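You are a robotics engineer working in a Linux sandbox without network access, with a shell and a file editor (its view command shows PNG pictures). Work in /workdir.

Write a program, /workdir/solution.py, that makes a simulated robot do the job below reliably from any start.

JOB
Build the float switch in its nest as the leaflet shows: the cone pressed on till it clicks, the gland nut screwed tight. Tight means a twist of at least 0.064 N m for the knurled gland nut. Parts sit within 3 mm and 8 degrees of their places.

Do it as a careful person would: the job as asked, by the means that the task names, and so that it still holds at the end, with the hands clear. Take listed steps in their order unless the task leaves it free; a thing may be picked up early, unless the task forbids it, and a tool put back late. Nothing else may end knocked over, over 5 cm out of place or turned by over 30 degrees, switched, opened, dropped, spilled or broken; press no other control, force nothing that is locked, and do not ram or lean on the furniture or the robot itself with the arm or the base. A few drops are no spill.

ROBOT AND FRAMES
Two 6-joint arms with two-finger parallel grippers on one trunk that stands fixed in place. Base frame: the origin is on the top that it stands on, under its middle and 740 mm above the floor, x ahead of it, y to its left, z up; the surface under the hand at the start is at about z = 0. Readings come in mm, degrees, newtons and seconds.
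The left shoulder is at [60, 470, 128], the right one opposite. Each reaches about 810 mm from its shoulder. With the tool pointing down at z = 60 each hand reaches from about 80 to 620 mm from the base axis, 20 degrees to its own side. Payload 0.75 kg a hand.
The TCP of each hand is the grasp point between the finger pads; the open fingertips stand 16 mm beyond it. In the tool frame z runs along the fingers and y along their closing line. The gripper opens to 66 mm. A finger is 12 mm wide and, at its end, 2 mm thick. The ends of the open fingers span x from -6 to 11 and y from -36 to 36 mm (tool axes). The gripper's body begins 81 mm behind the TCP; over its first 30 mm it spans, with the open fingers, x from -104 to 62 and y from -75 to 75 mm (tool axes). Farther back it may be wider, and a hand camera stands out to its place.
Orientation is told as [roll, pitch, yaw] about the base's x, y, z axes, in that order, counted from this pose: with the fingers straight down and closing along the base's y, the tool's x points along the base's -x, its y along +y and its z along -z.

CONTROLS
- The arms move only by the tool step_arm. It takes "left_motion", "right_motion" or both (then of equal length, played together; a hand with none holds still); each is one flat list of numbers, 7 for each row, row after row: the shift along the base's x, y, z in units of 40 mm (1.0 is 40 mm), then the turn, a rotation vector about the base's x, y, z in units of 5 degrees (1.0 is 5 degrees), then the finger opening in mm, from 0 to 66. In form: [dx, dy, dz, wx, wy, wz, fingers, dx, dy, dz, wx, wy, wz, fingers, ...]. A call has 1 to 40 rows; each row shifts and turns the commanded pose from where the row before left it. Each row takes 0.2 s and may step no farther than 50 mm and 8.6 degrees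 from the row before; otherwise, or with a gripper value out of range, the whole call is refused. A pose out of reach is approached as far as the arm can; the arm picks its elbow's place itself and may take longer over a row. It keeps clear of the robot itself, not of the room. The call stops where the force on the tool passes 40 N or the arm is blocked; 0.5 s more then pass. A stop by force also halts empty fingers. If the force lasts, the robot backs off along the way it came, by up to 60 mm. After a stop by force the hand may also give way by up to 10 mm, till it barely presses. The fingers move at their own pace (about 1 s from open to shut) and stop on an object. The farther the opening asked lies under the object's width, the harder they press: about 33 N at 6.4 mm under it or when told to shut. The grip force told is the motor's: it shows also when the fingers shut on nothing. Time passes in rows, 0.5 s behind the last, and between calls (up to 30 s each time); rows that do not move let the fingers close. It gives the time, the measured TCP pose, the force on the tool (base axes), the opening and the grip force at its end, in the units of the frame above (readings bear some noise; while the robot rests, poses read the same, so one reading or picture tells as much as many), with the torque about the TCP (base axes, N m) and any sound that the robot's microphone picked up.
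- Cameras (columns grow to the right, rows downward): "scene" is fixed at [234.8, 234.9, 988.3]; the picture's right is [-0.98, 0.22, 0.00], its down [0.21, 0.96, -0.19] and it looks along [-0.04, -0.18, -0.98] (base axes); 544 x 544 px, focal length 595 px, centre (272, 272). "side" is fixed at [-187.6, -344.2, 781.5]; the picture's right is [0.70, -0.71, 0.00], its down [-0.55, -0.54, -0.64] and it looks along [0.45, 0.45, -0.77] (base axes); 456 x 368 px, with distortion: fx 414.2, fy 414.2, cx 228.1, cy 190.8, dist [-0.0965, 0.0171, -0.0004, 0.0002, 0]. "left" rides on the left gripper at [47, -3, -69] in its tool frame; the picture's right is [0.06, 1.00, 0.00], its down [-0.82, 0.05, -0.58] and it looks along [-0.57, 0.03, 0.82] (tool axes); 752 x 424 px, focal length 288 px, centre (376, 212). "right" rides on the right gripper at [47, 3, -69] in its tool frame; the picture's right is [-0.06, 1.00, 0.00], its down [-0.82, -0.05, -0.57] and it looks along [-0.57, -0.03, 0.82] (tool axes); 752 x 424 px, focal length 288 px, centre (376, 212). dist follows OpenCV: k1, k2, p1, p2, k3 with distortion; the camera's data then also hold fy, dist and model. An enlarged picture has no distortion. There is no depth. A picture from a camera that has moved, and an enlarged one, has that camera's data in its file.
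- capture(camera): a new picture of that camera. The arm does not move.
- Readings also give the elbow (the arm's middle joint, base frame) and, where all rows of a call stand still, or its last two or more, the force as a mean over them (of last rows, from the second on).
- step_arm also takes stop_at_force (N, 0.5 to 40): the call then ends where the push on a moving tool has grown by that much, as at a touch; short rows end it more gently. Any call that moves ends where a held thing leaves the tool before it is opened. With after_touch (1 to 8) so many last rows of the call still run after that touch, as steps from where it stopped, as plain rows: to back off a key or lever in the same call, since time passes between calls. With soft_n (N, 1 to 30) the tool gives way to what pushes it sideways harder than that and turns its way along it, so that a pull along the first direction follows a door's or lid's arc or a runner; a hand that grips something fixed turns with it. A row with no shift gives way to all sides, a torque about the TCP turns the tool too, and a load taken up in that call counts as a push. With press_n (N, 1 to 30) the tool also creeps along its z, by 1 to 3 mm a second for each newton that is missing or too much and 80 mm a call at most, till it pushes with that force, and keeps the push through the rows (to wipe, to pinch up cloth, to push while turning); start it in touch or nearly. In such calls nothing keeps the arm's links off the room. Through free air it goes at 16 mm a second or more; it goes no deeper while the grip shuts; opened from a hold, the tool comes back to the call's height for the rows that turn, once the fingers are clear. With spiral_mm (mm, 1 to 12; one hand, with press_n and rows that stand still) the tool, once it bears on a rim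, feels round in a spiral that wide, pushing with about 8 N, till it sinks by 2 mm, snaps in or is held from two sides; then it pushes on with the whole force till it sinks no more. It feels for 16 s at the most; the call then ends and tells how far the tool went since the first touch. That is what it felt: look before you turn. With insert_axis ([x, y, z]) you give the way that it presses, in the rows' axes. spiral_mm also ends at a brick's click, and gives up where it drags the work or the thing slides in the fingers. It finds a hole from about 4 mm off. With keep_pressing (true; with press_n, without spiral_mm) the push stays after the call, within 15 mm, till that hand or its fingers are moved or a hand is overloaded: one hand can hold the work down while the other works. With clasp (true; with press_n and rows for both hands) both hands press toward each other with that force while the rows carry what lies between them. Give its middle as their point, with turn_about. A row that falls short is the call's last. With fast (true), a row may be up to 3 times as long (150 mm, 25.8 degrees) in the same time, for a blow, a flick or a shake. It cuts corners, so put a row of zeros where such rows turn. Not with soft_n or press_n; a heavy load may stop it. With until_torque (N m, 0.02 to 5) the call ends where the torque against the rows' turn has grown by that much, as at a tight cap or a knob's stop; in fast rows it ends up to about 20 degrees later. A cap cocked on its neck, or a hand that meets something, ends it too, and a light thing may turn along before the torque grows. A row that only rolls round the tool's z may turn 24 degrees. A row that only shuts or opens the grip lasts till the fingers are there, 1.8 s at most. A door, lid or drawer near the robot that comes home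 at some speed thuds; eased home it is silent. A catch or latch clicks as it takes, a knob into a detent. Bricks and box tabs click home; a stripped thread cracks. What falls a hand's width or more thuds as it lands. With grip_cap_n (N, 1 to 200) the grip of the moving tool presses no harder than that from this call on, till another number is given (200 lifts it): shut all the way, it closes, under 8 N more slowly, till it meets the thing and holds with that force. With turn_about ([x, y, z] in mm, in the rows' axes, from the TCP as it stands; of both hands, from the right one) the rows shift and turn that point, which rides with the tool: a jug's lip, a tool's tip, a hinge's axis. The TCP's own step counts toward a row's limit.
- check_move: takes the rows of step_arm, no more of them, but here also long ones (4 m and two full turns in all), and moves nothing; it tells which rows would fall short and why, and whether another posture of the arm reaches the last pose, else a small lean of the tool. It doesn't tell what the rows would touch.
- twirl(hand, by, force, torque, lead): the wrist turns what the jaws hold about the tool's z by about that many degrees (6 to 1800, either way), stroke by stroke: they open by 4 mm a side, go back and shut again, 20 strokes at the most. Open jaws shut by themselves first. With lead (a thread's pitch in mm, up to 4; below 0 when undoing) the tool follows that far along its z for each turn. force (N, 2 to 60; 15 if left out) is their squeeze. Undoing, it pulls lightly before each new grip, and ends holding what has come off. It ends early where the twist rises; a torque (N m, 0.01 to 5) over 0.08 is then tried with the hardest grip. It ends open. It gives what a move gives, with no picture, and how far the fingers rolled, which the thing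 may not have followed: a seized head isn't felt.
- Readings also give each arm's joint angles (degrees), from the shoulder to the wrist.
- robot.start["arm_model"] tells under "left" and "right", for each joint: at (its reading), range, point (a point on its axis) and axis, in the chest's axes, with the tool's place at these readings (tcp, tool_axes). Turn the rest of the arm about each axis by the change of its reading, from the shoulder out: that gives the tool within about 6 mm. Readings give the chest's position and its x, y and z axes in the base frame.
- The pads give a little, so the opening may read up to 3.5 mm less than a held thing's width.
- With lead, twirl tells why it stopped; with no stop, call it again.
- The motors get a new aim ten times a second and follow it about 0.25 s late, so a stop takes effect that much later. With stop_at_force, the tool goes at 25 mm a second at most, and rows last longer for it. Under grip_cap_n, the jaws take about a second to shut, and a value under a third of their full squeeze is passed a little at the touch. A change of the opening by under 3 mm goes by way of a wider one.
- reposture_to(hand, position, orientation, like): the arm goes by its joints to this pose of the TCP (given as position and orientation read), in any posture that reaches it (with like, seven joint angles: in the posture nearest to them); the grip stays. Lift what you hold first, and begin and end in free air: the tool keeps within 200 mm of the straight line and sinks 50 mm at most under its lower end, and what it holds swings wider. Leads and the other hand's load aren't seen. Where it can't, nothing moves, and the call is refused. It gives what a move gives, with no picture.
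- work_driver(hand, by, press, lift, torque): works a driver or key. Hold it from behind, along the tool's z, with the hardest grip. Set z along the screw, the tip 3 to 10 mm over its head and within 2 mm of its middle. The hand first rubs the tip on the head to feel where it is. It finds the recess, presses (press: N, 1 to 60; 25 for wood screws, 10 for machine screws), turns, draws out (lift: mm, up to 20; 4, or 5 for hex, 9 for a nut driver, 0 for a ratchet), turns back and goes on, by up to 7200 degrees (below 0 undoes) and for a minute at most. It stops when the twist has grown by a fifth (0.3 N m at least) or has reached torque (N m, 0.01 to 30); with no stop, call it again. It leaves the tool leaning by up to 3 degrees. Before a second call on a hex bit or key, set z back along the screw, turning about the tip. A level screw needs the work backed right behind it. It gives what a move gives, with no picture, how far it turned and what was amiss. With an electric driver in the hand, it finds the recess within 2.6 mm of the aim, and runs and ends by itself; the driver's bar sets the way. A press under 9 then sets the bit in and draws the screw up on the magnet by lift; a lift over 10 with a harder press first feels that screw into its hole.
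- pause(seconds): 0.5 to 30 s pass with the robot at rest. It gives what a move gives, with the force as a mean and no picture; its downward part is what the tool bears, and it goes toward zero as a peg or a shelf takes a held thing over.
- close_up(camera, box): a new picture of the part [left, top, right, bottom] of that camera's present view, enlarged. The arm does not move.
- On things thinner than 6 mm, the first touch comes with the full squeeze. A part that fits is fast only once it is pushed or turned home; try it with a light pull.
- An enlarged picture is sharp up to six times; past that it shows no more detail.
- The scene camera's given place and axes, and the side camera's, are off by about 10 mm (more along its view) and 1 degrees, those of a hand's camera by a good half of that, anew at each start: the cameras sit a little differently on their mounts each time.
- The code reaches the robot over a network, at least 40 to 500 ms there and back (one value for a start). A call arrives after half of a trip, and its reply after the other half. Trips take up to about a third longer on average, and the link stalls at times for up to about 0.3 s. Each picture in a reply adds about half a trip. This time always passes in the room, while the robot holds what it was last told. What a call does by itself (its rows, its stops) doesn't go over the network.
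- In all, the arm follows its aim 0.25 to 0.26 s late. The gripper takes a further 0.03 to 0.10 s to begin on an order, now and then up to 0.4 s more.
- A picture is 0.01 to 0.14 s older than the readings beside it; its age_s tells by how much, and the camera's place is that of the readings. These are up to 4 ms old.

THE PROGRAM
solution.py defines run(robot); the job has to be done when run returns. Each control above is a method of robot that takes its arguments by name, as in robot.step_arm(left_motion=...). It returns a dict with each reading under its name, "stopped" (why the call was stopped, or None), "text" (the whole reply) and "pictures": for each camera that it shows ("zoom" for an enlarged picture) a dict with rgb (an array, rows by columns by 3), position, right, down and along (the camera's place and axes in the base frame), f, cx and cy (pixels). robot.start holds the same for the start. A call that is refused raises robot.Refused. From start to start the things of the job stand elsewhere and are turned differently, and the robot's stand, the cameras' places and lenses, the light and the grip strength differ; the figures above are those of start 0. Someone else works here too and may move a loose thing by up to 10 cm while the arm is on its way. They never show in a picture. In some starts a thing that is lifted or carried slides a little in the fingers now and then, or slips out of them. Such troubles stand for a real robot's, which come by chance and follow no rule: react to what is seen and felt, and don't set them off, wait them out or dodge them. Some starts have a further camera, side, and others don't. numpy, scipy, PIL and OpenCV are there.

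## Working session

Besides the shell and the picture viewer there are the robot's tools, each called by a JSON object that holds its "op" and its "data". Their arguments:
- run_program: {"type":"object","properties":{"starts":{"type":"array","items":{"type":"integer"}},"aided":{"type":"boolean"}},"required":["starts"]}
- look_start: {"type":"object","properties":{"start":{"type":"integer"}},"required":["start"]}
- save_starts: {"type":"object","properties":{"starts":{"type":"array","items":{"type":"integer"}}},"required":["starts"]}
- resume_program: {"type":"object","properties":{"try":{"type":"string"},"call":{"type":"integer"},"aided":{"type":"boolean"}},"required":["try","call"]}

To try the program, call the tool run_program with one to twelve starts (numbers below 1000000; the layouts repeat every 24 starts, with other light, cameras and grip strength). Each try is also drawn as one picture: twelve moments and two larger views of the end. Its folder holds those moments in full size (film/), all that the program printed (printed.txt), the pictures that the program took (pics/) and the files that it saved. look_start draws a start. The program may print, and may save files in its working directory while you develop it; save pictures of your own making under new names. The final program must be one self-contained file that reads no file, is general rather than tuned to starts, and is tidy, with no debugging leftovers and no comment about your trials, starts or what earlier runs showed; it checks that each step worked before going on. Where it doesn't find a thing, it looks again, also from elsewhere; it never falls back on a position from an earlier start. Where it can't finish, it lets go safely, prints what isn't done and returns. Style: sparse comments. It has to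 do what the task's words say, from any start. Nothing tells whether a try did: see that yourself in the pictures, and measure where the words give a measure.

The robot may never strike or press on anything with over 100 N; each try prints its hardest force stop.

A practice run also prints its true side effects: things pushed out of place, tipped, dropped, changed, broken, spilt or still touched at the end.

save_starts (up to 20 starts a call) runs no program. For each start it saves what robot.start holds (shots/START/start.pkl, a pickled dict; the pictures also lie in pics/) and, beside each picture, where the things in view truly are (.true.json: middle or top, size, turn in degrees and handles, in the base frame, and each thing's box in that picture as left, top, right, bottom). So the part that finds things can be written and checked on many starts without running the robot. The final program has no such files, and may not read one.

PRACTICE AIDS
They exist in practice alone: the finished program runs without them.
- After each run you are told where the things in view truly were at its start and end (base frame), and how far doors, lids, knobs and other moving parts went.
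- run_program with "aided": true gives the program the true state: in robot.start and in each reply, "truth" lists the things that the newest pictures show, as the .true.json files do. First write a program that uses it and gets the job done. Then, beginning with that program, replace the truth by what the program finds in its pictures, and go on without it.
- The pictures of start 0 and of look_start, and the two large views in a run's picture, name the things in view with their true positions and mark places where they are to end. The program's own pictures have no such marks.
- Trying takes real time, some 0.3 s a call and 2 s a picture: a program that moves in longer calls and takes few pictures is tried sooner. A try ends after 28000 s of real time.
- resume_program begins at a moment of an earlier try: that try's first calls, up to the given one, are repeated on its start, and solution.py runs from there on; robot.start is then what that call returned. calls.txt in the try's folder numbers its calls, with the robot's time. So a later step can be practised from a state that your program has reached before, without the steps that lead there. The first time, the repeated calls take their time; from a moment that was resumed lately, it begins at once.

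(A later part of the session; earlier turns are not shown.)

```bash
cd /workdir; ls runs/025_start15 | grep -v "^v" | head -30; sed -n '/== (nut)/,$p' runs/025_start15/log.txt | cut -c1-220 | head -150
```

```text
calls.txt
film
film.png
log.txt
pics
printed.txt
solution.py
state_100.pkl
state_120.pkl
state_132.pkl
state_14.pkl
state_147.pkl
state_168.pkl
state_188.pkl
state_198.pkl
state_220.pkl
state_229.pkl
state_266.pkl
state_32.pkl
state_53.pkl
state_64.pkl
state_88.pkl
steps.pkl
== (nut) #220 t376
choose(nut, [175.61 113.96   0.  ], True) -> ((left, 3.84, 0.00), 14.41)  #220(+0) t376
travel(left, [175.61 113.96  78.  ]) -> None miss [ 0.21 -1.62 -1.78  0.1  -0.91 -0.58] stance [-71.97 372.83  79.78 -67.45  -0.76] #221(+1) t386
   [63] nut sup 0.34 n 95 loc 0.79 at [176.18 113.53   1.1 ] tilt [-0.05 -0.13] yaw 0
settle([176.11 113.58  46.03], 2.00) -> None miss [ 0.62 -1.13 -0.15] [0.05 0.06 0.03] #223(+1) t388
   [64] nut sup 0.31 n 178 loc 0.74 at [175.43 113.33   0.62] tilt [-0.2  -0.24] yaw 0
settle([175.46 113.36  42.55], 1.20) -> None miss [ 0.39  1.03 -0.73] [-0.24 -0.08  0.02] #225(+1) t389
settle([175.46 113.36  20.55], 0.90) -> None miss [-0.14  0.17  1.17] [-0.33 -0.11 -0.05] #227(+1) t392
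set_fingers(0) -> None gap 23.6 F [-1.1  5.   2. ] z 19.5 #228(+1) t394
pick(nut) -> True gap 23.6 offsets [ 0.74  0.61  0.87 -1.16  0.43  2.49] #229(+9) t395
== (left) #229 t395
travel(left, [154.49  16.   148.93]) -> None miss [ 0.57  1.49  2.4  -0.2   0.03 -0.25] stance [-78.35 465.17 146.53 -71.37   0.25] #230(+1) t399
   [65] nut sup 0.50 n 129 loc 0.00 at [ 0.7   0.08 16.67] tilt [ 0.38 -0.44] yaw 40
   [65] cone sup 0.76 n 170 loc 0.00 at [154.99  15.94  51.82] tilt [-0.06  0.06] yaw 50
landmark(left, ., nut, [154.54  16.13 100.  ]) -> [154.94  16.   100.91]  #231(+0) t399
settle([154.26  15.56 147.58], 1.50, [ 0.7   0.08 16.67], 4) -> None miss [0.24 1.24 1.28] [-0.01 -0.06 -0.25] #231(+0) t399
settle([154.26  15.56 130.38], 1.00, [ 0.7   0.08 16.67], 2) -> None miss [-0.75  0.08 -0.27] [-0.01 -0.03  0.09] #234(+3) t404
   [66] nut sup 0.40 n 128 loc 0.00 at [ 0.73  0.08 16.53] tilt [ 0.5  -0.51] yaw 40
   [66] cone sup 0.79 n 153 loc 0.00 at [154.3   16.45  52.08] tilt [0.06 0.1 ] yaw 50
landmark(left, ., nut, [154.94  16.   100.91]) -> [154.36  16.55 101.04]  #235(+0) t404
settle([153.64  16.05 130.36], 0.45, [ 0.73  0.08 16.53], 2.50) -> None miss [ 0.33 -0.18  2.01] [-0.17 -0.05  0.28] #238(+3) t408
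line_up(left, [154.94  16.   100.91]) -> [154.36  16.55 101.04] gap 23.6 F [1.  0.  4.3] foot [154.04  16.72 111.84] tilt [ 0.05 -0.17] #238(+7) t408
   [67] nut sup 0.38 n 115 loc 0.00 at [ 0.68  0.12 14.22] tilt [ 0.99 -0.62] yaw 40
insert(left, [154.36  16.55 101.04]) -> False gap 23.6 F [ 1.3 -4.4 19.6] foot [154.3   16.15 111.21] tilt [-0.14  0.13] #244(+6) t414
   [68] nut sup 0.38 n 132 loc 0.00 at [ 0.76  0.07 14.1 ] tilt [ 0.82 -0.73] yaw 40
   [68] cone sup 0.63 n 153 loc 0.00 at [154.46  16.54  52.55] tilt [0.04 0.08] yaw 50
landmark(left, ., nut, [154.36  16.55 101.04]) -> [154.5   16.61 101.28]  #246(+0) t416
settle([153.72  16.04 145.36], 1.50, [ 0.76  0.07 14.1 ], 4) -> None miss [ 0.36 -0.65  3.49] [-0.68 -0.17  0.02] #247(+1) t418
settle([153.72  16.04 128.16], 1.00, [ 0.76  0.07 14.1 ], 2) -> None miss [ 0.12 -0.16  0.8 ] [-0.02 -0.09 -0.23] #252(+5) t424
   [69] nut sup 0.38 n 133 loc 0.00 at [ 0.65  0.16 14.17] tilt [ 1.08 -1.23] yaw 40
   [69] cone sup 0.75 n 152 loc 0.00 at [154.15  16.23  53.02] tilt [-0.02  0.05] yaw 50
landmark(left, ., nut, [154.5   16.61 101.28]) -> [154.13  16.28 101.51]  #253(+0) t424
settle([153.38  15.71 128.43], 0.45, [ 0.71  0.09 14.13], 2.50) -> None miss [-0.16 -0.26  1.32] [ 0.04 -0.08 -0.16] #253(+0) t424
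line_up(left, [154.5   16.61 101.28]) -> [154.13  16.28 101.51] gap 23.6 F [  2.7 -13.8   0.3] foot [154.29  16.53 112.99] tilt [0.08 0.04] #253(+7) t424
bear(4) -> True z 122.4 F [ 2.1 -6.4 19.2] Mz 0.02 q6 69 lag [-0.17 -1.83  1.04  0.26 -1.22 -0.12] #259(+1) t432
bear(0) -> True z 122.4 F [1.2 1.7 5.6] Mz -0.03 q6 69 lag [-0.17 -0.38  0.37  0.31 -1.19 -0.02] #260(+1) t434
   [70] nut sup 0.40 n 119 loc 0.00 at [ 0.74  0.07 10.82] tilt [ 1.25 -1.23] yaw 40
insert(left, [154.13  16.28 101.51]) -> True gap 23.6 F [1.2 1.7 5.6] foot [154.14  16.52 111.12] tilt [-0.08  0.13] #261(+8) t434
set_fingers(28.90) -> None gap 28.5 F [-0.9  3.8 -2.5] z 122.3 #262(+1) t436
travel(left, [158.71  39.76 184.  ]) -> None miss [ 0.62 -0.    1.05 -0.14  0.8   0.39] stance [-77.16 441.37 182.95 156.77  -0.28] #265(+2) t449
   [71] cone sup 0.94 n 112 loc 0.00 at [154.74  17.28  51.82] tilt [ 0.   -0.03] yaw 50
landmark(left, ., nut, [154.54  16.13 100.  ]) -> [154.74  17.25 100.91]  #266(+0) t449
   [72] nut sup 0.72 n 93 loc 0.00 at [155.04  18.23 110.85] tilt [-0.66 -3.26] yaw 50
inspect(left, nut) -> True  #266(+3) t449
fit_in(left) -> None  #266(+37) t449
add(nut) -> None  #266(+46) t449
== () #266 t449
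travel(left, [154.54  16.13 158.55]) -> None miss [-0.64  0.63 -0.29  0.43  0.09 -0.1 ] stance [-78.17 464.46 158.84 155.04   0.4 ] #267(+1) t452
   [73] cone sup 0.71 n 150 loc 0.00 at [154.96  17.09  52.01] tilt [0.03 0.06] yaw 50
landmark(left, ., nut, [154.54  16.13 100.  ]) -> [154.99  17.15 101.01]  #268(+0) t452
settle([154.99  17.15 147.56], 1.20) -> None miss [0.32 0.22 0.27] [-0.02 -0.13 -0.03] #270(+2) t455
settle([154.99  17.15 129.56], 1.00) -> None miss [-0.59 -0.76  1.24] [-0.27  0.13  0.2 ] #276(+6) t462
set_fingers(0) -> None gap 23.6 F [-2.   4.   2.9] z 127.7 #277(+1) t463
bear(14) -> True z 126.5 F [ 1.3 -6.5 18.2] Mz 0.01 q6 -157 lag [ 0.39 -1.86  0.7  -0.48 -0.75  0.52] #278(+1) t465
bear(14, 5.41) -> True z 120.9 F [-0.2  3.2  9.8] Mz 0.03 q6 152 lag [ 0.27 -1.35  0.41 -0.21 -1.1   0.63] #279(+1) t470
bear(0) -> True z 123.7 F [-2.3  5.5 -5.4] Mz -0.01 q6 153 lag [ 0.27  1.02 -0.57 -0.2  -1.32  0.23] #280(+1) t472
turn_nut(left) -> False  #280(+3) t472
set_fingers(34.40) -> None gap 34.7 F [-1.1 -0.9 -1.8] z 124.2 #281(+1) t473
bear(0, -5.41) -> True z 124.4 F [ 1.1  0.6 -3.4] Mz -0.02 q6 -157 lag [ 0.24  1.03 -0.42 -0.47 -0.87  0.18] #282(+1) t477
settle([154.99  17.15 128.27], 1.00) -> None miss [ 0.3  -0.56 -0.45] [-0.28  0.13 -0.09] #284(+2) t479
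set_fingers(0) -> None gap 23.6 F [-0.9  3.2  3. ] z 127.8 #285(+1) t481
bear(14) -> True z 126.2 F [ 1.7 -9.5 19.5] Mz 0.02 q6 -158 lag [ 0.34 -2.05  0.45 -0.55 -0.5   0.36] #286(+1) t482
bear(14, 5.41) -> True z 121.4 F [-1.4  5.1 11. ] Mz 0.06 q6 152 lag [ 0.34 -1.5   0.36 -0.04 -1.04  0.73] #287(+1) t487
bear(0) -> True z 123.2 F [-1.3  5.4 -5.6] Mz 0.0 q6 152 lag [ 0.33  1.14 -0.39 -0.15 -1.42  0.44] #288(+1) t489
turn_nut(left) -> False  #288(+3) t489
set_fingers(34.40) -> None gap 34.7 F [ 0.5 -0.6 -2.3] z 123.6 #289(+1) t490
bear(0, -5.41) -> True z 123.6 F [ 1.1 -3.7 -1.7] Mz 0.03 q6 -157 lag [ 0.33  1.04 -0.46 -0.38 -0.79  0.17] #290(+1) t494
settle([154.99  17.15 126.98], 1.00) -> None miss [-0.4  -0.46  1.73] [-0.59  0.09  0.  ] #293(+3) t498
set_fingers(0) -> None gap 23.9 F [-2.4  8.8  0.1] z 124.1 #294(+1) t499
bear(14) -> True z 122.4 F [ 0.9 -2.2 15.5] Mz 0.03 q6 -157 lag [ 0.43 -1.91  0.52 -0.67 -0.63  0.45] #295(+1) t501
   >> 296 ['stopped in row 12 (left hand): the torque grew by the amount asked; the commanded pose is now the measured one']
bear(14, 5.41) -> False z 118.7 F [ 0.2 -8.6  4.3] Mz -0.05 q6 41 lag [-0.06 -1.72  0.09  0.52  0.08  1.  ] #296(+1) t504
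bear(20) -> True z 118.4 F [  2.  -11.7  12.1] Mz 0.01 q6 40 lag [ 0.06 -2.39  0.38  0.72  0.33  2.26] #297(+1) t505
     twist 0.01 lag6 2.31
     twist 0.04 lag6 2.43
     twist 0.04 lag6 2.30
     twist 0.06 lag6 2.23
     twist 0.06 lag6 2.01
     twist 0.07 lag6 1.88
     twist 0.07 lag6 2.12
     twist 0.02 lag6 1.73
     twist 0.12 lag6 1.82
     twist 0.09 lag6 1.87
     twist 0.1 lag6 1.89
     twist 0.14 lag6 1.53
     twist 0.12 lag6 1.27
     twist 0.12 lag6 1.63
     twist 0.07 lag6 1.06
     twist 0.06 lag6 1.18
     twist 0.1 lag6 1.15
     twist 0.09 lag6 1.00
     twist 0.12 lag6 1.31
     twist 0.08 lag6 1.33
     twist 0.1 lag6 1.47
     twist 0.08 lag6 1.35
     twist 0.08 lag6 1.31
     twist 0.07 lag6 1.18
     twist 0.12 lag6 1.49
     twist 0.13 lag6 1.07
     twist 0.14 lag6 1.39
     twist 0.14 lag6 1.55
     twist 0.12 lag6 1.43
     twist 0.09 lag6 1.56
     twist 0.08 lag6 1.36
     twist 0.09 lag6 1.88
     twist 0.1 lag6 1.68
bear(0) -> True z 129.5 F [ 1.  -0.9 -5.2] Mz 0.03 q6 156 lag [-1.15  3.62  5.29  2.67 -6.9   1.26] #331(+1) t539
turn_nut(left) -> False  #331(+37) t539
set_fingers(34.40) -> None gap 34.7 F [ 1.1 -1.2 -4.3] z 131.7 #332(+1) t540
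bear(0, -5.44) -> True z 149.4 F [-1.7  5.6 -1. ] Mz -0.02 q6 -157 lag [-0.04  2.46  7.35  0.65 -9.02  1.95] #333(+1) t544
settle([154.99  17.15 125.67], 1.00) -> None miss [-0.   -0.06  0.94] [ 0.08 -0.14 -0.12] #336(+3) t548
set_fingers(0) -> None gap 23.9 F [  2.4 -14.3   0.3] z 124.6 #337(+1) t549
bear(20) -> True z 119.0 F [ 1.6 -5.3 18.7] Mz 0.01 q6 -158 lag [-0.36 -0.59  7.12  0.58 -8.19  2.07] #338(+1) t552
     twist 0.07 lag6 2.55
     twist 0.06 lag6 2.56
     twist 0.06 lag6 2.60
     twist 0.06 lag6 2.81
     twist 0.1 lag6 2.83
     twist 0.1 lag6 3.15
     twist 0.11 lag6 3.42
     twist 0.08 lag6 3.59
     twist 0.1 lag6 3.72
     twist 0.09 lag6 3.86
     twist 0.14 lag6 4.23
     twist 0.13 lag6 4.09
     twist 0.17 lag6 4.35
     twist 0.22 lag6 4.68
     twist 0.28 lag6 4.74
bear(0) -> True z 121.2 F [-0.9  7.6  0.6] Mz -0.02 q6 -107 lag [ 0.81  2.37  5.52 -2.37 -7.85  3.9 ] #354(+1) t568
turn_nut(left) -> True  #354(+17) t568
set_fingers(34.40) -> None gap 34.7 F [ 0.5  3.5 -3.5] z 121.7 #355(+1) t569
travel(left, [158.71  39.76 184.  ]) -> None miss [ 0.06 -0.11 -0.77  0.19 -3.09 -0.08] stance [-77.09 441.39 184.77 157.15   0.72] #357(+1) t576
   [74] cone sup 0.91 n 121 loc 0.00 at [155.3   16.23  51.89] tilt [-0.01  0.01] yaw 50
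landmark(left, ., nut, [154.54  16.13 100.  ]) -> [155.29  16.24 100.94]  #358(+0) t576
   [75] nut sup 0.75 n 89 loc 0.00 at [155.21  17.   107.28] tilt [ 1.22 -2.5 ] yaw 50
inspect(left, nut) -> True  #358(+2) t576
tighten() -> None  #358(+92) t576
set_fingers(42.70) -> None gap 42.8 F [-0.4  4.9 -0.1] z 184.9 #359(+1) t578
back_off() -> None  #359(+1) t578
travel(left, [276.51 345.1  280.  ]) -> None miss [-2.54 -0.12  4.37  0.42  6.89 -0.37] stance [-29.69 252.15 275.63   0.22  -6.18] #360(+1) t585
```

```bash
cd /workdir; for r in 025_start4 025_start11 025_start20 024_start23; do echo $r; sed -n '/== ()/,$p' runs/$r/log.txt | grep "^bear\|set_fingers(0\|>>" | cut -c1-110 ; done
```

```text
025_start4
set_fingers(0) -> None gap 23.5 F [-0.2 -4.4 10.1] z 128.7 #266(+1) t496
bear(14) -> True z 128.7 F [ 0.5 -1.5 20.5] Mz -0.03 q6 -156 lag [ 0.27 -1.59  2.17 -0.38 -1.81  0.09] #267(+1
bear(14, 3.84) -> True z 127.4 F [ 0.3  0.6 17.4] Mz 0.02 q6 65 lag [-0.03 -2.03  1.23  0.33 -0.88 -0.3 ] #268
bear(0) -> True z 128.7 F [-0.5  1.9 -1.7] Mz 0.0 q6 65 lag [-0.06  0.37  0.08  0.4  -1.39 -0.47] #269(+1) t50
bear(0, -3.84) -> True z 129.6 F [-0.1 10.  -3.7] Mz -0.01 q6 -156 lag [ 0.17  0.37  0.25 -0.31 -1.32 -0.14] #
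set_fingers(0) -> None gap 23.5 F [  0.7 -15.    0.5] z 127.8 #274(+1) t515
bear(14) -> True z 127.6 F [ -0.7 -13.2  22.7] Mz 0.03 q6 -156 lag [ 0.32 -1.72  1.63 -0.09 -1.2   0.02] #275(
bear(14, 3.84) -> True z 126.5 F [-0.2  4.8 13.6] Mz 0.07 q6 64 lag [ 0.03 -1.96  1.03  0.21 -0.95  0.18] #276
bear(0) -> True z 126.8 F [0.4 4.8 0.2] Mz -0.02 q6 65 lag [ 0.01  0.52 -0.18  0.12 -1.13 -0.25] #277(+1) t523
bear(0, -3.84) -> True z 130.0 F [-0.8  8.7 -2.9] Mz -0.04 q6 -155 lag [ 0.2   0.6   0.56 -0.16 -1.8  -0.29] #
set_fingers(0) -> None gap 23.5 F [ 1.   0.9 -0.7] z 126.8 #284(+1) t534
bear(14) -> True z 126.2 F [  1.4 -10.3  21.3] Mz 0.05 q6 -156 lag [ 0.2  -1.32  1.99 -0.27 -1.59  0.08] #285(
bear(14, 3.84) -> True z 125.2 F [ 1.2  4.  12. ] Mz 0.07 q6 65 lag [-0.29 -1.76  1.1   0.   -1.3  -0.19] #286
bear(0) -> True z 126.6 F [-0.5 10.9 -0.3] Mz -0.01 q6 65 lag [-0.28  0.89  0.37  0.12 -1.6  -0.34] #287(+1) t
bear(0, -3.84) -> True z 128.6 F [ 0.7  0.7 -1.4] Mz -0.01 q6 -156 lag [ 0.22  0.79  0.59 -0.29 -1.78 -0.13] #
set_fingers(0) -> None gap 23.5 F [-0.4  4.5  1.4] z 124.7 #292(+1) t552
bear(14) -> True z 124.6 F [  1.  -11.4  23.2] Mz 0.02 q6 -156 lag [ 0.22 -1.61  1.9  -0.31 -1.44  0.15] #293(
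bear(14, 3.84) -> True z 123.3 F [ 1.4 -4.9 20.2] Mz 0.01 q6 65 lag [-0.1  -1.81  1.35  0.18 -1.03 -0.14] #294
bear(0) -> True z 123.9 F [-1.1 10.  -6.5] Mz -0.01 q6 65 lag [-0.12  0.78  0.34  0.21 -1.38 -0.19] #295(+1) t
bear(0, -3.84) -> True z 124.2 F [-1.   7.5 -4.2] Mz -0.06 q6 -155 lag [ 0.24  0.75  0.36 -0.38 -1.7  -0.41] #
set_fingers(0) -> None gap 23.2 F [ 0.5 -6.4  0.7] z 123.8 #301(+1) t571
bear(14) -> True z 123.3 F [ 0.1 -6.  24.4] Mz 0.0 q6 -156 lag [ 0.16 -1.67  2.15 -0.25 -1.59  0.12] #302(+1) 
bear(14, 3.84) -> True z 121.7 F [  1.6 -12.1  25. ] Mz 0.06 q6 64 lag [-0.17 -2.05  1.23  0.16 -0.85  0.08] #
bear(0) -> True z 122.0 F [0.4 6.2 0.4] Mz -0.01 q6 64 lag [-0.25  0.45  0.04  0.36 -1.09 -0.23] #304(+1) t580
bear(0, -3.84) -> True z 125.3 F [-0.1  5.1 -1.1] Mz -0.02 q6 -156 lag [ 0.22  0.44  0.68 -0.31 -1.87 -0.17] #
set_fingers(0) -> None gap 23.5 F [-0.3 -0.6  5.6] z 122.2 #309(+1) t588
bear(14) -> True z 121.9 F [-0.8 -1.7 19.1] Mz 0.0 q6 -156 lag [ 0.22 -1.64  2.13 -0.38 -1.89  0.11] #310(+1) 
bear(14, 3.84) -> True z 120.7 F [-0.3  0.3 18.2] Mz 0.07 q6 64 lag [-0.18 -1.99  1.34  0.18 -1.21  0.06] #311
bear(0) -> True z 120.8 F [-0.6  6.5 -2.4] Mz 0.02 q6 64 lag [-0.17  0.53  0.14  0.26 -1.36 -0.14] #312(+1) t5
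bear(0, -3.84) -> True z 123.4 F [-0.3  7.  -2.3] Mz -0.04 q6 -156 lag [ 0.2   0.52  0.63 -0.31 -1.72  0.  ] #
set_fingers(0) -> None gap 23.8 F [-0.1 11.6  0.3] z 123.9 #315(+1) t603
bear(14) -> True z 123.3 F [  1.9 -12.8  27.3] Mz 0.0 q6 -156 lag [ 0.22 -1.85  2.07 -0.32 -1.73  0.13] #316(+
bear(14, 3.84) -> True z 121.1 F [ 0.8  0.  18.1] Mz 0.06 q6 64 lag [-0.06 -2.14  1.2   0.15 -0.87  0.13] #317
bear(0) -> True z 123.2 F [0.2 7.  0.8] Mz 0.04 q6 64 lag [-0.13  0.32  0.29  0.22 -1.4  -0.17] #318(+1) t612
bear(0, -3.84) -> True z 124.8 F [-0.6 12.6 -4.3] Mz -0.02 q6 -156 lag [ 0.18  0.38  0.7  -0.22 -1.96 -0.12] #
set_fingers(0) -> None gap 23.8 F [  2.3 -14.5   0.5] z 123.7 #324(+1) t622
bear(14) -> True z 123.6 F [  2.8 -10.9  22. ] Mz 0.04 q6 -156 lag [ 0.11 -1.39  2.01 -0.33 -1.71  0.35] #325(
bear(14, 3.84) -> True z 123.1 F [ 0.9 -1.4 15.6] Mz 0.04 q6 64 lag [-0.06 -1.93  1.07 -0.03 -0.89  0.2 ] #326
bear(0) -> True z 124.4 F [ 0.1  0.1 -0.1] Mz 0.05 q6 64 lag [-0.08  0.57  0.08  0.04 -1.28 -0.04] #327(+1) t6
bear(0, -3.84) -> True z 127.5 F [ 0.7  3.4 -1. ] Mz -0.01 q6 -156 lag [ 0.12  0.61  0.74 -0.18 -1.95 -0.01] #
set_fingers(0) -> None gap 23.8 F [-0.2 -3.9 -0.9] z 122.0 #333(+1) t642
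bear(14) -> True z 121.5 F [ 0.  -2.6 19.9] Mz 0.03 q6 -156 lag [ 0.28 -1.61  2.01 -0.17 -1.69  0.24] #334(+1)
bear(14, 3.84) -> True z 120.4 F [ 0.6 -9.8 24.1] Mz 0.07 q6 64 lag [ 0.01 -1.73  1.59  0.11 -1.2  -0.02] #335
bear(0) -> True z 120.6 F [-0.5  3.3 -0.4] Mz 0.02 q6 64 lag [-0.03  0.64  0.19  0.21 -1.16 -0.08] #336(+1) t6
bear(0, -3.84) -> True z 123.0 F [-1.3  5.4 -2. ] Mz -0.02 q6 -156 lag [ 0.29  0.64  0.66 -0.07 -2.02 -0.16] #
set_fingers(0) -> None gap 23.5 F [-0.3  5.   1.8] z 119.6 #340(+1) t659
bear(14) -> True z 119.3 F [ 0.  -4.5 22.5] Mz -0.03 q6 -156 lag [ 0.37 -1.67  1.94 -0.12 -1.7   0.27] #341(+1
bear(14, 1.27) -> True z 119.0 F [-1.1 -4.2 22.5] Mz 0.11 q6 -84 lag [ 0.49 -1.75  1.76 -0.22 -1.65  0.78] #34
bear(20) -> True z 118.0 F [-0.5 -6.9 27.7] Mz 0.02 q6 -83 lag [ 0.47 -2.39  1.91 -0.28 -1.51  0.38] #343(+1) 
bear(0) -> True z 118.1 F [-1.1 12.6 -4.6] Mz -0.02 q6 -3 lag [ 0.13  0.41 -0.22 -0.04 -1.2   0.36] #367(+1) t
025_start11
set_fingers(0) -> None gap 23.9 F [-0.2 -2.9  7.2] z 128.4 #271(+1) t419
bear(14) -> True z 128.2 F [  3.9 -10.3  22.9] Mz 0.07 q6 -151 lag [ 0.48 -1.48  1.8  -0.37 -1.65  0.8 ] #272(
bear(14, 5.41) -> True z 126.3 F [-0.7  0.1 14.7] Mz 0.11 q6 159 lag [ 0.24 -1.31  1.66  0.24 -1.87  1.1 ] #27
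bear(0) -> True z 128.0 F [-3.3  7.  -4.6] Mz -0.01 q6 159 lag [ 0.28  0.98  0.71 -0.02 -2.07  0.77] #274(+1) 
bear(0, -5.41) -> True z 127.4 F [-0.9  4.5 -3.9] Mz -0.03 q6 -151 lag [ 0.36  0.99  0.61 -0.47 -1.82  0.91] #
set_fingers(0) -> None gap 23.9 F [-0.6  2.4  2.2] z 127.0 #281(+1) t437
bear(14) -> True z 126.5 F [ 3.7 -9.4 22.9] Mz 0.05 q6 -151 lag [ 0.44 -1.33  1.97 -0.63 -1.71  1.1 ] #282(+1)
bear(14, 5.41) -> True z 124.7 F [-0.7  1.9 13.4] Mz 0.08 q6 159 lag [ 0.18 -1.41  1.49  0.3  -1.66  1.  ] #28
bear(0) -> True z 126.1 F [-2.6  7.1 -5.2] Mz -0.02 q6 159 lag [ 0.27  0.96  0.59 -0.01 -2.08  0.74] #284(+1) 
bear(0, -5.41) -> True z 126.3 F [-1.6  2.8 -3.3] Mz -0.06 q6 -151 lag [ 0.33  0.93  0.59 -0.43 -1.78  0.61] #
set_fingers(0) -> None gap 23.6 F [ 0.  -1.   0.3] z 126.5 #287(+1) t451
bear(14) -> True z 126.2 F [ 4.8 -8.8 22.7] Mz 0.06 q6 -151 lag [ 0.34 -1.35  1.87 -0.43 -1.7   0.64] #288(+1)
bear(14, 5.40) -> True z 124.1 F [-2.7  3.6 13.2] Mz 0.05 q6 159 lag [ 0.16 -1.37  1.42  0.35 -1.58  0.95] #28
bear(0) -> True z 126.3 F [-2.4  6.4  0.6] Mz 0.02 q6 159 lag [ 0.31  0.99  0.68 -0.04 -2.07  0.85] #290(+1) t
bear(0, -5.40) -> True z 125.2 F [-2.   4.1 -4.8] Mz -0.03 q6 -150 lag [ 0.4   1.01  0.49 -0.44 -1.58  0.48] #
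set_fingers(0) -> None gap 23.6 F [-0.4  0.1 -0.8] z 125.4 #293(+1) t465
bear(14) -> True z 124.7 F [ 5.1 -9.1 20.9] Mz 0.05 q6 -151 lag [ 0.36 -1.3   1.66 -0.58 -1.46  0.7 ] #294(+1)
bear(14, 5.40) -> True z 121.0 F [-2.3  3.5 10.4] Mz 0.03 q6 159 lag [ 0.24 -0.9   1.48  0.2  -1.75  0.91] #29
bear(0) -> True z 122.1 F [-1.4  3.4 -0.3] Mz -0.01 q6 159 lag [ 0.31  1.47  0.54 -0.02 -2.08  0.7 ] #296(+1) 
bear(0, -5.40) -> True z 123.2 F [-1.2  3.9 -4.8] Mz -0.04 q6 -151 lag [ 0.48  1.15  0.28 -0.55 -1.43  0.65] #
set_fingers(0) -> None gap 23.6 F [-1.2  4.4  0. ] z 124.0 #299(+1) t479
bear(14) -> True z 123.0 F [ 3.6 -8.6 18.9] Mz 0.07 q6 -151 lag [ 0.42 -1.14  1.55 -0.63 -1.51  1.22] #300(+1)
bear(14, 5.41) -> True z 121.4 F [-1.6  4.  10.2] Mz 0.06 q6 159 lag [ 0.16 -1.03  1.36  0.18 -1.73  0.66] #30
bear(0) -> True z 125.8 F [-3.   7.7 -5.9] Mz -0.02 q6 159 lag [ 0.29  1.3   1.02 -0.05 -2.61  0.87] #302(+1) 
bear(0, -5.41) -> True z 123.2 F [-0.4  1.  -4.7] Mz -0.07 q6 -151 lag [ 0.47  1.17  0.32 -0.59 -1.31  0.91] #
set_fingers(0) -> None gap 23.6 F [0.3 1.3 0.8] z 123.5 #305(+1) t493
bear(14) -> True z 123.1 F [ 2.4 -3.5 15.4] Mz 0.02 q6 -151 lag [ 0.4  -1.1   1.64 -0.58 -1.39  0.84] #306(+1)
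bear(14, 5.40) -> True z 121.5 F [-0.6 -0.4 11.9] Mz 0.03 q6 159 lag [ 0.21 -1.01  1.42  0.13 -1.6   0.88] #30
bear(0) -> True z 124.8 F [-1.5  3.8  0.2] Mz -0.01 q6 159 lag [ 0.21  1.28  0.78  0.1  -2.26  0.82] #308(+1) 
bear(0, -5.41) -> True z 122.8 F [-0.9  2.9 -4.5] Mz -0.06 q6 -151 lag [ 0.5   1.19  0.28 -0.63 -1.39  1.01] #
set_fingers(0) -> None gap 23.6 F [0.7 1.6 4.2] z 120.7 #314(+1) t511
bear(14) -> True z 120.0 F [ 2.8 -3.2 19.7] Mz 0.06 q6 -151 lag [ 0.34 -1.55  1.69 -0.55 -1.4   1.13] #315(+1)
bear(14, 3.45) -> True z 119.1 F [-0.2  0.5 15.6] Mz 0.05 q6 47 lag [-0.07 -2.07  0.75  0.47 -0.13  0.39] #316
bear(20) -> True z 119.0 F [ 1.3 -3.6 21.2] Mz 0.08 q6 47 lag [-0.03 -2.55  1.27  0.71 -0.22  0.37] #317(+1) t
bear(0) -> True z 118.8 F [-2.9  6.3 -5.1] Mz -0.02 q6 155 lag [ 0.32  1.07  0.66 -0.07 -2.08  0.71] #349(+1) 
025_start20
set_fingers(0) -> None gap 23.6 F [-1.5  4.   0.6] z 130.1 #284(+1) t457
bear(14) -> True z 129.1 F [ 1.8 -6.7 20.9] Mz -0.03 q6 -155 lag [ 0.82 -1.27  2.01 -0.14 -1.58  0.87] #285(+1
bear(14, 5.41) -> True z 127.6 F [-0.7  1.8 12.7] Mz 0.07 q6 156 lag [ 0.55 -1.52  1.37  0.27 -1.47  0.72] #28
bear(0) -> True z 129.8 F [-3.3  6.4 -4.4] Mz 0.0 q6 156 lag [ 0.58  0.56  0.63  0.09 -2.08  0.51] #287(+1) t4
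bear(0, -5.41) -> True z 130.5 F [-2.1  7.3 -3.5] Mz -0.02 q6 -154 lag [ 0.7   0.57  0.77 -0.34 -1.97  0.57] #
set_fingers(0) -> None gap 23.6 F [-2.3  7.5 -0.5] z 126.6 #291(+1) t472
bear(14) -> True z 126.2 F [ 3.7 -6.1 21.8] Mz 0.0 q6 -155 lag [ 0.77 -1.16  2.14 -0.39 -2.01  0.73] #292(+1) 
bear(14, 5.41) -> True z 124.3 F [ 0.2  1.9 12.7] Mz 0.03 q6 156 lag [ 0.39 -1.36  1.48  0.24 -1.35  0.3 ] #29
bear(0) -> True z 124.9 F [ 0.1  1.7 -2.2] Mz -0.01 q6 155 lag [ 0.54  0.66  0.34  0.06 -1.68  0.53] #294(+1) 
bear(0, -5.41) -> True z 125.9 F [-1.8  3.  -3.3] Mz -0.04 q6 -154 lag [ 0.76  0.64  0.52 -0.23 -1.67  0.1 ] #
set_fingers(0) -> None gap 23.4 F [0.1 0.5 0.3] z 126.2 #297(+1) t486
bear(14) -> True z 125.5 F [ 3.1 -7.  18.8] Mz 0.01 q6 -155 lag [ 0.65 -1.37  1.72 -0.24 -1.5   0.68] #298(+1)
bear(14, 5.41) -> True z 124.2 F [ 0.2  2.2 11.9] Mz 0.07 q6 155 lag [ 0.59 -1.33  1.5  -0.08 -1.58  0.88] #29
bear(0) -> True z 125.8 F [-1.3  7.8  0.1] Mz -0.03 q6 156 lag [ 0.52  0.64  0.49 -0.03 -1.89  0.41] #300(+1) 
bear(0, -5.41) -> True z 126.6 F [-0.8  2.2 -2.5] Mz -0.02 q6 -154 lag [ 0.69  0.64  0.66 -0.24 -1.82  0.33] #
set_fingers(0) -> None gap 23.8 F [-1.2  4.   1.1] z 125.9 #304(+1) t503
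bear(14) -> True z 125.5 F [-1.7  3.1 15. ] Mz 0.04 q6 -155 lag [ 0.8  -1.37  2.05 -0.09 -1.99  0.61] #305(+1)
bear(14, 5.41) -> True z 123.2 F [-1.9  1.3 12. ] Mz 0.07 q6 156 lag [ 0.51 -1.42  1.52  0.38 -1.61  0.35] #30
bear(0) -> True z 123.8 F [-2.6  4.2 -4.2] Mz 0.0 q6 156 lag [ 0.56  0.64  0.42  0.24 -1.9   0.45] #307(+1) t5
bear(0, -5.41) -> True z 124.6 F [-1.2  2.2 -3.5] Mz -0.05 q6 -154 lag [ 0.68  0.55  0.46 -0.39 -1.52  0.49] #
set_fingers(0) -> None gap 23.8 F [ 0.3 -3.8 -0.5] z 125.3 #317(+1) t526
bear(14) -> True z 123.6 F [ 0.8 -2.9 16.4] Mz 0.01 q6 -155 lag [ 0.85 -1.34  1.82 -0.07 -1.52  0.54] #318(+1)
bear(14, 5.41) -> True z 121.6 F [-1.2 -0.3 12.6] Mz 0.02 q6 155 lag [ 0.66 -1.34  1.41  0.43 -1.38  0.75] #31
bear(0) -> True z 122.4 F [-2.7  4.3 -0.5] Mz 0.01 q6 156 lag [ 0.58  0.66  0.27  0.42 -1.73  0.47] #320(+1) t
bear(0, -5.41) -> True z 123.5 F [-0.5  2.3 -3.1] Mz 0.01 q6 -154 lag [ 0.59  0.58  0.39 -0.28 -1.76  0.38] #3
set_fingers(0) -> None gap 23.8 F [-2.4  2.3  2.8] z 121.8 #326(+1) t544
bear(14) -> True z 121.6 F [ 2.3 -5.5 21.5] Mz -0.03 q6 -155 lag [ 0.77 -1.4   1.93 -0.19 -1.82  0.85] #327(+1
bear(14, 5.41) -> True z 118.9 F [ 0.1 -0.1 14.3] Mz 0.07 q6 155 lag [ 0.5  -1.26  1.56  0.28 -1.57  0.85] #32
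bear(0) -> True z 120.0 F [-0.8  3.1 -4.4] Mz -0.01 q6 156 lag [ 0.56  0.67  0.39  0.22 -1.75  0.65] #329(+1) 
bear(0, -5.41) -> True z 121.8 F [-1.5  6.1 -3.7] Mz -0.02 q6 -154 lag [ 0.72  0.66  0.76 -0.28 -1.87  0.56] #
set_fingers(0) -> None gap 23.8 F [ 0.2 -2.1  2. ] z 121.8 #334(+1) t562
bear(14) -> True z 121.4 F [ 1.  -5.2 21.9] Mz -0.01 q6 -154 lag [ 0.73 -1.25  2.37 -0.1  -2.11  0.49] #335(+1
bear(14, 3.38) -> True z 119.0 F [ 1.  -4.2 18.1] Mz 0.02 q6 39 lag [ 0.57 -1.51  1.54  0.16 -1.06  0.47] #336
bear(20) -> True z 118.5 F [ 2.3 -6.5 23.4] Mz 0.03 q6 39 lag [ 0.52 -2.05  1.79  0.38 -0.91  0.37] #337(+1) t
bear(0) -> True z 118.3 F [-3.1  6.4 -4. ] Mz 0.01 q6 158 lag [ 0.69  0.72  0.4  -0.   -1.9   0.54] #372(+1) t
024_start23
set_fingers(0) -> None gap 23.6 F [-1.1  5.9  1.3] z 128.0 #249(+1) t447
bear(14) -> True z 127.7 F [ 1.3 -8.  21.7] Mz 0.02 q6 -151 lag [ 0.29 -1.87  0.63 -0.31 -0.73  0.02] #250(+1)
bear(14, 5.41) -> True z 126.1 F [-0.2 -1.6 15.5] Mz 0.09 q6 158 lag [ 0.25 -1.83  0.36  0.06 -0.71  0.3 ] #25
bear(0) -> True z 126.8 F [-1.7  5.6 -4.8] Mz 0.01 q6 158 lag [ 0.24  0.36 -0.71 -0.24 -0.96  0.27] #252(+1) t
bear(0, -5.41) -> True z 128.0 F [ 0.8  0.8 -1.1] Mz -0.03 q6 -151 lag [-0.07  0.3  -0.53 -0.17 -0.52 -0.27] #
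set_fingers(0) -> None gap 23.8 F [-0.7 -0.5 -0.3] z 127.8 #257(+1) t464
bear(14) -> True z 127.5 F [  1.8 -10.2  22.9] Mz 0.06 q6 -151 lag [ 0.17 -1.93  0.61 -0.28 -0.41 -0.08] #258(
bear(14, 5.41) -> True z 126.0 F [-0.8 -1.4 15.4] Mz 0.06 q6 158 lag [ 0.04 -1.8   0.49 -0.07 -0.62  0.26] #25
bear(0) -> True z 127.4 F [ 0.1 -0.5 -0.2] Mz 0.0 q6 159 lag [ 0.12  0.29 -0.57 -0.18 -0.91 -0.05] #260(+1) t4
bear(0, -5.41) -> True z 128.0 F [ 0.5 -1.4 -1.1] Mz -0.02 q6 -151 lag [ 0.02  0.22 -0.54 -0.26 -0.44 -0.24] #
set_fingers(0) -> None gap 23.8 F [-1.8  9.1  0.2] z 125.7 #265(+1) t483
bear(14) -> True z 125.3 F [ 1.9 -3.9 19. ] Mz 0.01 q6 -151 lag [ 0.14 -1.78  0.56 -0.35 -0.47 -0.03] #266(+1)
bear(14, 5.41) -> True z 123.7 F [ 0.7 -4.1 16.6] Mz 0.11 q6 158 lag [ 0.13 -1.8   0.22 -0.29 -0.38  0.4 ] #26
bear(0) -> True z 124.7 F [-1.6  5.9 -4.8] Mz 0.05 q6 159 lag [ 0.11  0.41 -0.76 -0.3  -0.78  0.07] #268(+1) t
bear(0, -5.41) -> True z 126.2 F [ 0.2  4.8 -4.2] Mz 0.01 q6 -151 lag [ 0.06  0.34 -0.54 -0.33 -0.78  0.02] #2
set_fingers(0) -> None gap 23.8 F [-0.4 -0.2  6.4] z 124.5 #273(+1) t501
bear(14) -> True z 124.4 F [ 1.1 -6.5 20.9] Mz 0.06 q6 -151 lag [ 0.22 -1.92  0.66 -0.26 -0.41  0.02] #274(+1)
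bear(14, 5.41) -> True z 122.7 F [ 1.3 -3.9 16.9] Mz 0.1 q6 158 lag [-0.02 -1.93  0.29  0.   -0.33  0.42] #275
bear(0) -> True z 123.5 F [-1.7  8.3 -6.5] Mz 0.0 q6 159 lag [-0.01  0.22 -0.8  -0.03 -0.68  0.02] #276(+1) t5
bear(0, -5.41) -> True z 124.7 F [-0.2  3.4 -2.7] Mz -0.01 q6 -151 lag [-0.07  0.21 -0.6  -0.26 -0.76 -0.16] #
set_fingers(0) -> None gap 23.5 F [-0.3 -4.6 10.2] z 122.0 #282(+1) t521
bear(14) -> True z 121.9 F [ 0.5 -8.6 22.1] Mz 0.03 q6 -151 lag [ 0.2  -1.72  0.65 -0.16 -0.55 -0.07] #283(+1)
bear(14, 5.41) -> True z 120.1 F [ 2.1 -7.8 18.6] Mz 0.07 q6 158 lag [ 0.06 -1.61  0.45 -0.05 -0.47  0.27] #28
bear(0) -> True z 120.6 F [-1.4  5.  -3.6] Mz -0.04 q6 159 lag [ 0.02  0.47 -0.82 -0.06 -0.56  0.11] #285(+1) 
bear(0, -5.41) -> True z 121.8 F [-0.7  4.3 -3.7] Mz 0.02 q6 -151 lag [ 0.01  0.45 -0.59 -0.22 -0.57 -0.16] #2
set_fingers(0) -> None gap 23.5 F [ 0.4 -3.2  0.6] z 120.9 #290(+1) t539
bear(14) -> True z 120.3 F [ 0.7 -5.  18.8] Mz 0.06 q6 -151 lag [ 0.11 -1.74  0.58 -0.2  -0.54  0.04] #291(+1)
bear(14, 5.41) -> True z 118.5 F [ 0.1 -6.4 15.8] Mz 0.04 q6 159 lag [ 0.05 -1.61  0.39 -0.09 -0.36  0.22] #29
bear(0) -> True z 119.5 F [-0.4 -2.4 -0.1] Mz 0.0 q6 159 lag [ 0.07  0.49 -0.72 -0.09 -0.57  0.22] #293(+1) t5
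bear(0, -5.41) -> True z 120.7 F [-0.1  1.5 -1.3] Mz -0.04 q6 -151 lag [ 0.    0.41 -0.6  -0.1  -0.72 -0.16] #
set_fingers(0) -> None gap 23.5 F [ 0.2 -4.9  8. ] z 119.7 #301(+1) t561
bear(14) -> True z 119.5 F [-0.1 -2.6 19.2] Mz 0.02 q6 -152 lag [ 0.14 -1.88  0.6  -0.3  -0.52  0.14] #302(+1)
bear(14, 3.41) -> True z 118.8 F [-0.7 -2.4 16.5] Mz 0.02 q6 44 lag [-0.09 -1.93  0.38  0.28 -0.08 -0.19] #303
bear(20) -> True z 118.7 F [  2.  -10.5  24.9] Mz 0.08 q6 44 lag [-0.09 -2.48  0.77  0.46 -0.03 -0.29] #304(+1
bear(0) -> True z 117.8 F [-1.8  7.2 -4.1] Mz 0.0 q6 163 lag [ 0.07  0.38 -0.84 -0.08 -0.9   0.22] #339(+1) t6
```

```bash
cd /workdir; head -20 runs/025_start15/calls.txt | cut -c1-200; cat runs/025_start15/printed.txt | head -30; for r in 025_start4 025_start11 025_start20 025_start15; do grep -h "^insert" runs/$r/log.txt | cut -c1-170; echo; done
```

```text
1 0.2 s close_up
2 5.5 s step_arm
3 9.5 s step_arm
4 9.7 s capture
5 10.1 s close_up
6 11.0 s close_up
7 11.4 s close_up
8 11.9 s close_up
9 12.5 s close_up
10 13.0 s close_up
11 13.6 s close_up
12 14.0 s close_up
13 14.4 s close_up
14 14.7 s close_up
15 20.9 s step_arm
16 21.1 s close_up
17 21.6 s capture
18 26.5 s step_arm
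19 26.8 s close_up
20 33.4 s step_arm
insert(right, [99.63 17.68  8.19]) -> True gap 51.0 F [1.  6.6 9.9] foot [100.17  17.11   9.  ] tilt [0.14 0.28] #80(+5) t158
insert(left, [100.24  16.45  12.67]) -> True gap 26.2 F [ 0.5 -2.6 10.1] foot [100.14  16.68  12.59] tilt [-0.17 -0.23] #107(+4) t209
insert(left, [99.22 17.4  12.01]) -> False gap 18.1 F [-0.4  7.3  0.7] foot [100.16  15.5   63.99] tilt [0.03 0.27] #130(+1) t249
insert(left, [99.58 17.32 12.09]) -> True gap 18.1 F [-0.7  9.8 -1.1] foot [99.24 16.96 61.28] tilt [ 0.01 -0.24] #137(+1) t258
insert(right, [101.06  17.34  55.38]) -> True gap 36.7 F [ 0.4  1.4 -2.2] foot [100.88  16.3   54.27] tilt [0.27 0.03] #165(+6) t308
insert(left, [100.65  17.2   42.53]) -> True gap 58.9 F [ 0.7 -2.1  8.8] foot [100.49  16.19  41.95] tilt [-0.3  -0.13] #195(+4) t364
insert(right, [100.28  17.15  49.99]) -> True gap 13.8 F [ 1.2  4.7 10.8] foot [100.13  17.61  50.95] tilt [0.19 0.27] #221(+3) t414
insert(left, [ 99.46  15.85 101.24]) -> True gap 23.5 F [ 1.  -2.5  8.6] foot [ 99.66  15.54 110.05] tilt [0.01 0.33] #257(+8) t476

insert(right, [225.1   85.01   7.65]) -> True gap 50.9 F [-0.9 -3.8  4. ] foot [225.94  84.06   8.58] tilt [-0.13  0.57] #63(+5) t94
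insert(left, [226.73  81.78  12.51]) -> True gap 27.0 F [ 0.9 -1.7 11.3] foot [226.34  83.    11.99] tilt [-0.09 -0.31] #105(+4) t168
insert(right, [227.13  83.1   12.36]) -> True gap 18.2 F [ -8.  -18.2  -1.9] foot [227.63  82.74  62.48] tilt [0.4  0.04] #126(+1) t204
insert(right, [226.34  83.13  55.54]) -> True gap 36.5 F [ 6.6 22.3  1.1] foot [226.33  82.62  54.86] tilt [-0.37  0.22] #167(+6) t268
insert(left, [225.22  81.53  42.19]) -> True gap 58.5 F [-3.3  3.4 -0.9] foot [225.21  82.88  42.49] tilt [-0.51 -0.05] #199(+5) t320
insert(left, [225.89  82.43  49.52]) -> True gap 13.7 F [-2.5  4.4 -0.9] foot [225.68  82.83  50.41] tilt [-0.02 -0.04] #232(+6) t365
insert(left, [225.83  82.66 100.15]) -> True gap 23.6 F [-2.7  5.7  1. ] foot [225.96  83.06 109.23] tilt [-0.17  0.4 ] #262(+8) t403

insert(left, [196.6  128.17   8.29]) -> True gap 51.3 F [ 2.5 -1.6  4.6] foot [196.94 127.43   9.34] tilt [-0.17  0.2 ] #63(+9) t84
insert(left, [197.07 127.65  12.54]) -> True gap 26.3 F [ 1.1 -1.1  4.8] foot [196.55 127.55  12.56] tilt [-0.14  0.03] #85(+4) t116
insert(left, [196.69 127.95  12.14]) -> True gap 18.2 F [-1.2  7.8  0.4] foot [196.72 128.54  60.16] tilt [ 0.22 -0.83] #107(+1) t152
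insert(left, [197.52 127.5   55.41]) -> True gap 36.5 F [  4.9 -10.6  -0.7] foot [197.38 127.43  55.53] tilt [0.1  0.01] #134(+6) t190
insert(left, [197.62 127.75  42.19]) -> True gap 58.7 F [ 0.1 -2.  12.4] foot [196.86 129.05  42.59] tilt [0.39 0.19] #163(+4) t232
insert(left, [194.55 126.9   49.46]) -> True gap 13.7 F [ 2.8 -7.6  0.7] foot [194.72 126.3   51.37] tilt [-0.04 -0.01] #237(+4) t385
insert(left, [194.54 125.64 100.3 ]) -> True gap 23.8 F [ 1.4 -4.2 15.3] foot [195.37 124.38 109.34] tilt [0.02 0.32] #268(+8) t430

insert(right, [154.12  15.24   7.96]) -> True gap 51.1 F [1.3 4.3 6.5] foot [153.58  14.7    8.76] tilt [ 0.12 -0.05] #49(+5) t77
insert(right, [153.05  15.05  12.2 ]) -> True gap 26.7 F [-1.2  0.9  4.2] foot [153.95  14.81  11.78] tilt [ 0.12 -0.09] #84(+6) t133
insert(right, [154.65  14.82  11.99]) -> False gap 18.3 F [ 0.9 -1.4  2.5] foot [154.35  17.2   63.41] tilt [-0.21 -0.33] #109(+1) t175
insert(right, [154.49  14.66  12.06]) -> True gap 18.3 F [ -2.3 -15.   -3. ] foot [154.15  15.88  61.5 ] tilt [-0.24  0.03] #116(+1) t183
insert(right, [154.14  16.32  55.11]) -> True gap 36.6 F [ 2.4 15.3  0.6] foot [154.44  16.05  53.68] tilt [0.11 0.36] #143(+4) t227
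insert(left, [155.47  18.39  42.8 ]) -> True gap 58.6 F [-0.3 -1.7  1.2] foot [156.15  19.06  43.38] tilt [0.55 5.78] #184(+6) t308
insert(left, [154.72  16.14  50.67]) -> True gap 13.9 F [ 2.4 -6.  14.7] foot [154.56  16.51  53.1 ] tilt [ 0.01 -0.34] #215(+3) t359
insert(left, [154.36  16.55 101.04]) -> False gap 23.6 F [ 1.3 -4.4 19.6] foot [154.3   16.15 111.21] tilt [-0.14  0.13] #244(+6) t414
insert(left, [154.13  16.28 101.51]) -> True gap 23.6 F [1.2 1.7 5.6] foot [154.14  16.52 111.12] tilt [-0.08  0.13] #261(+8) t434
```

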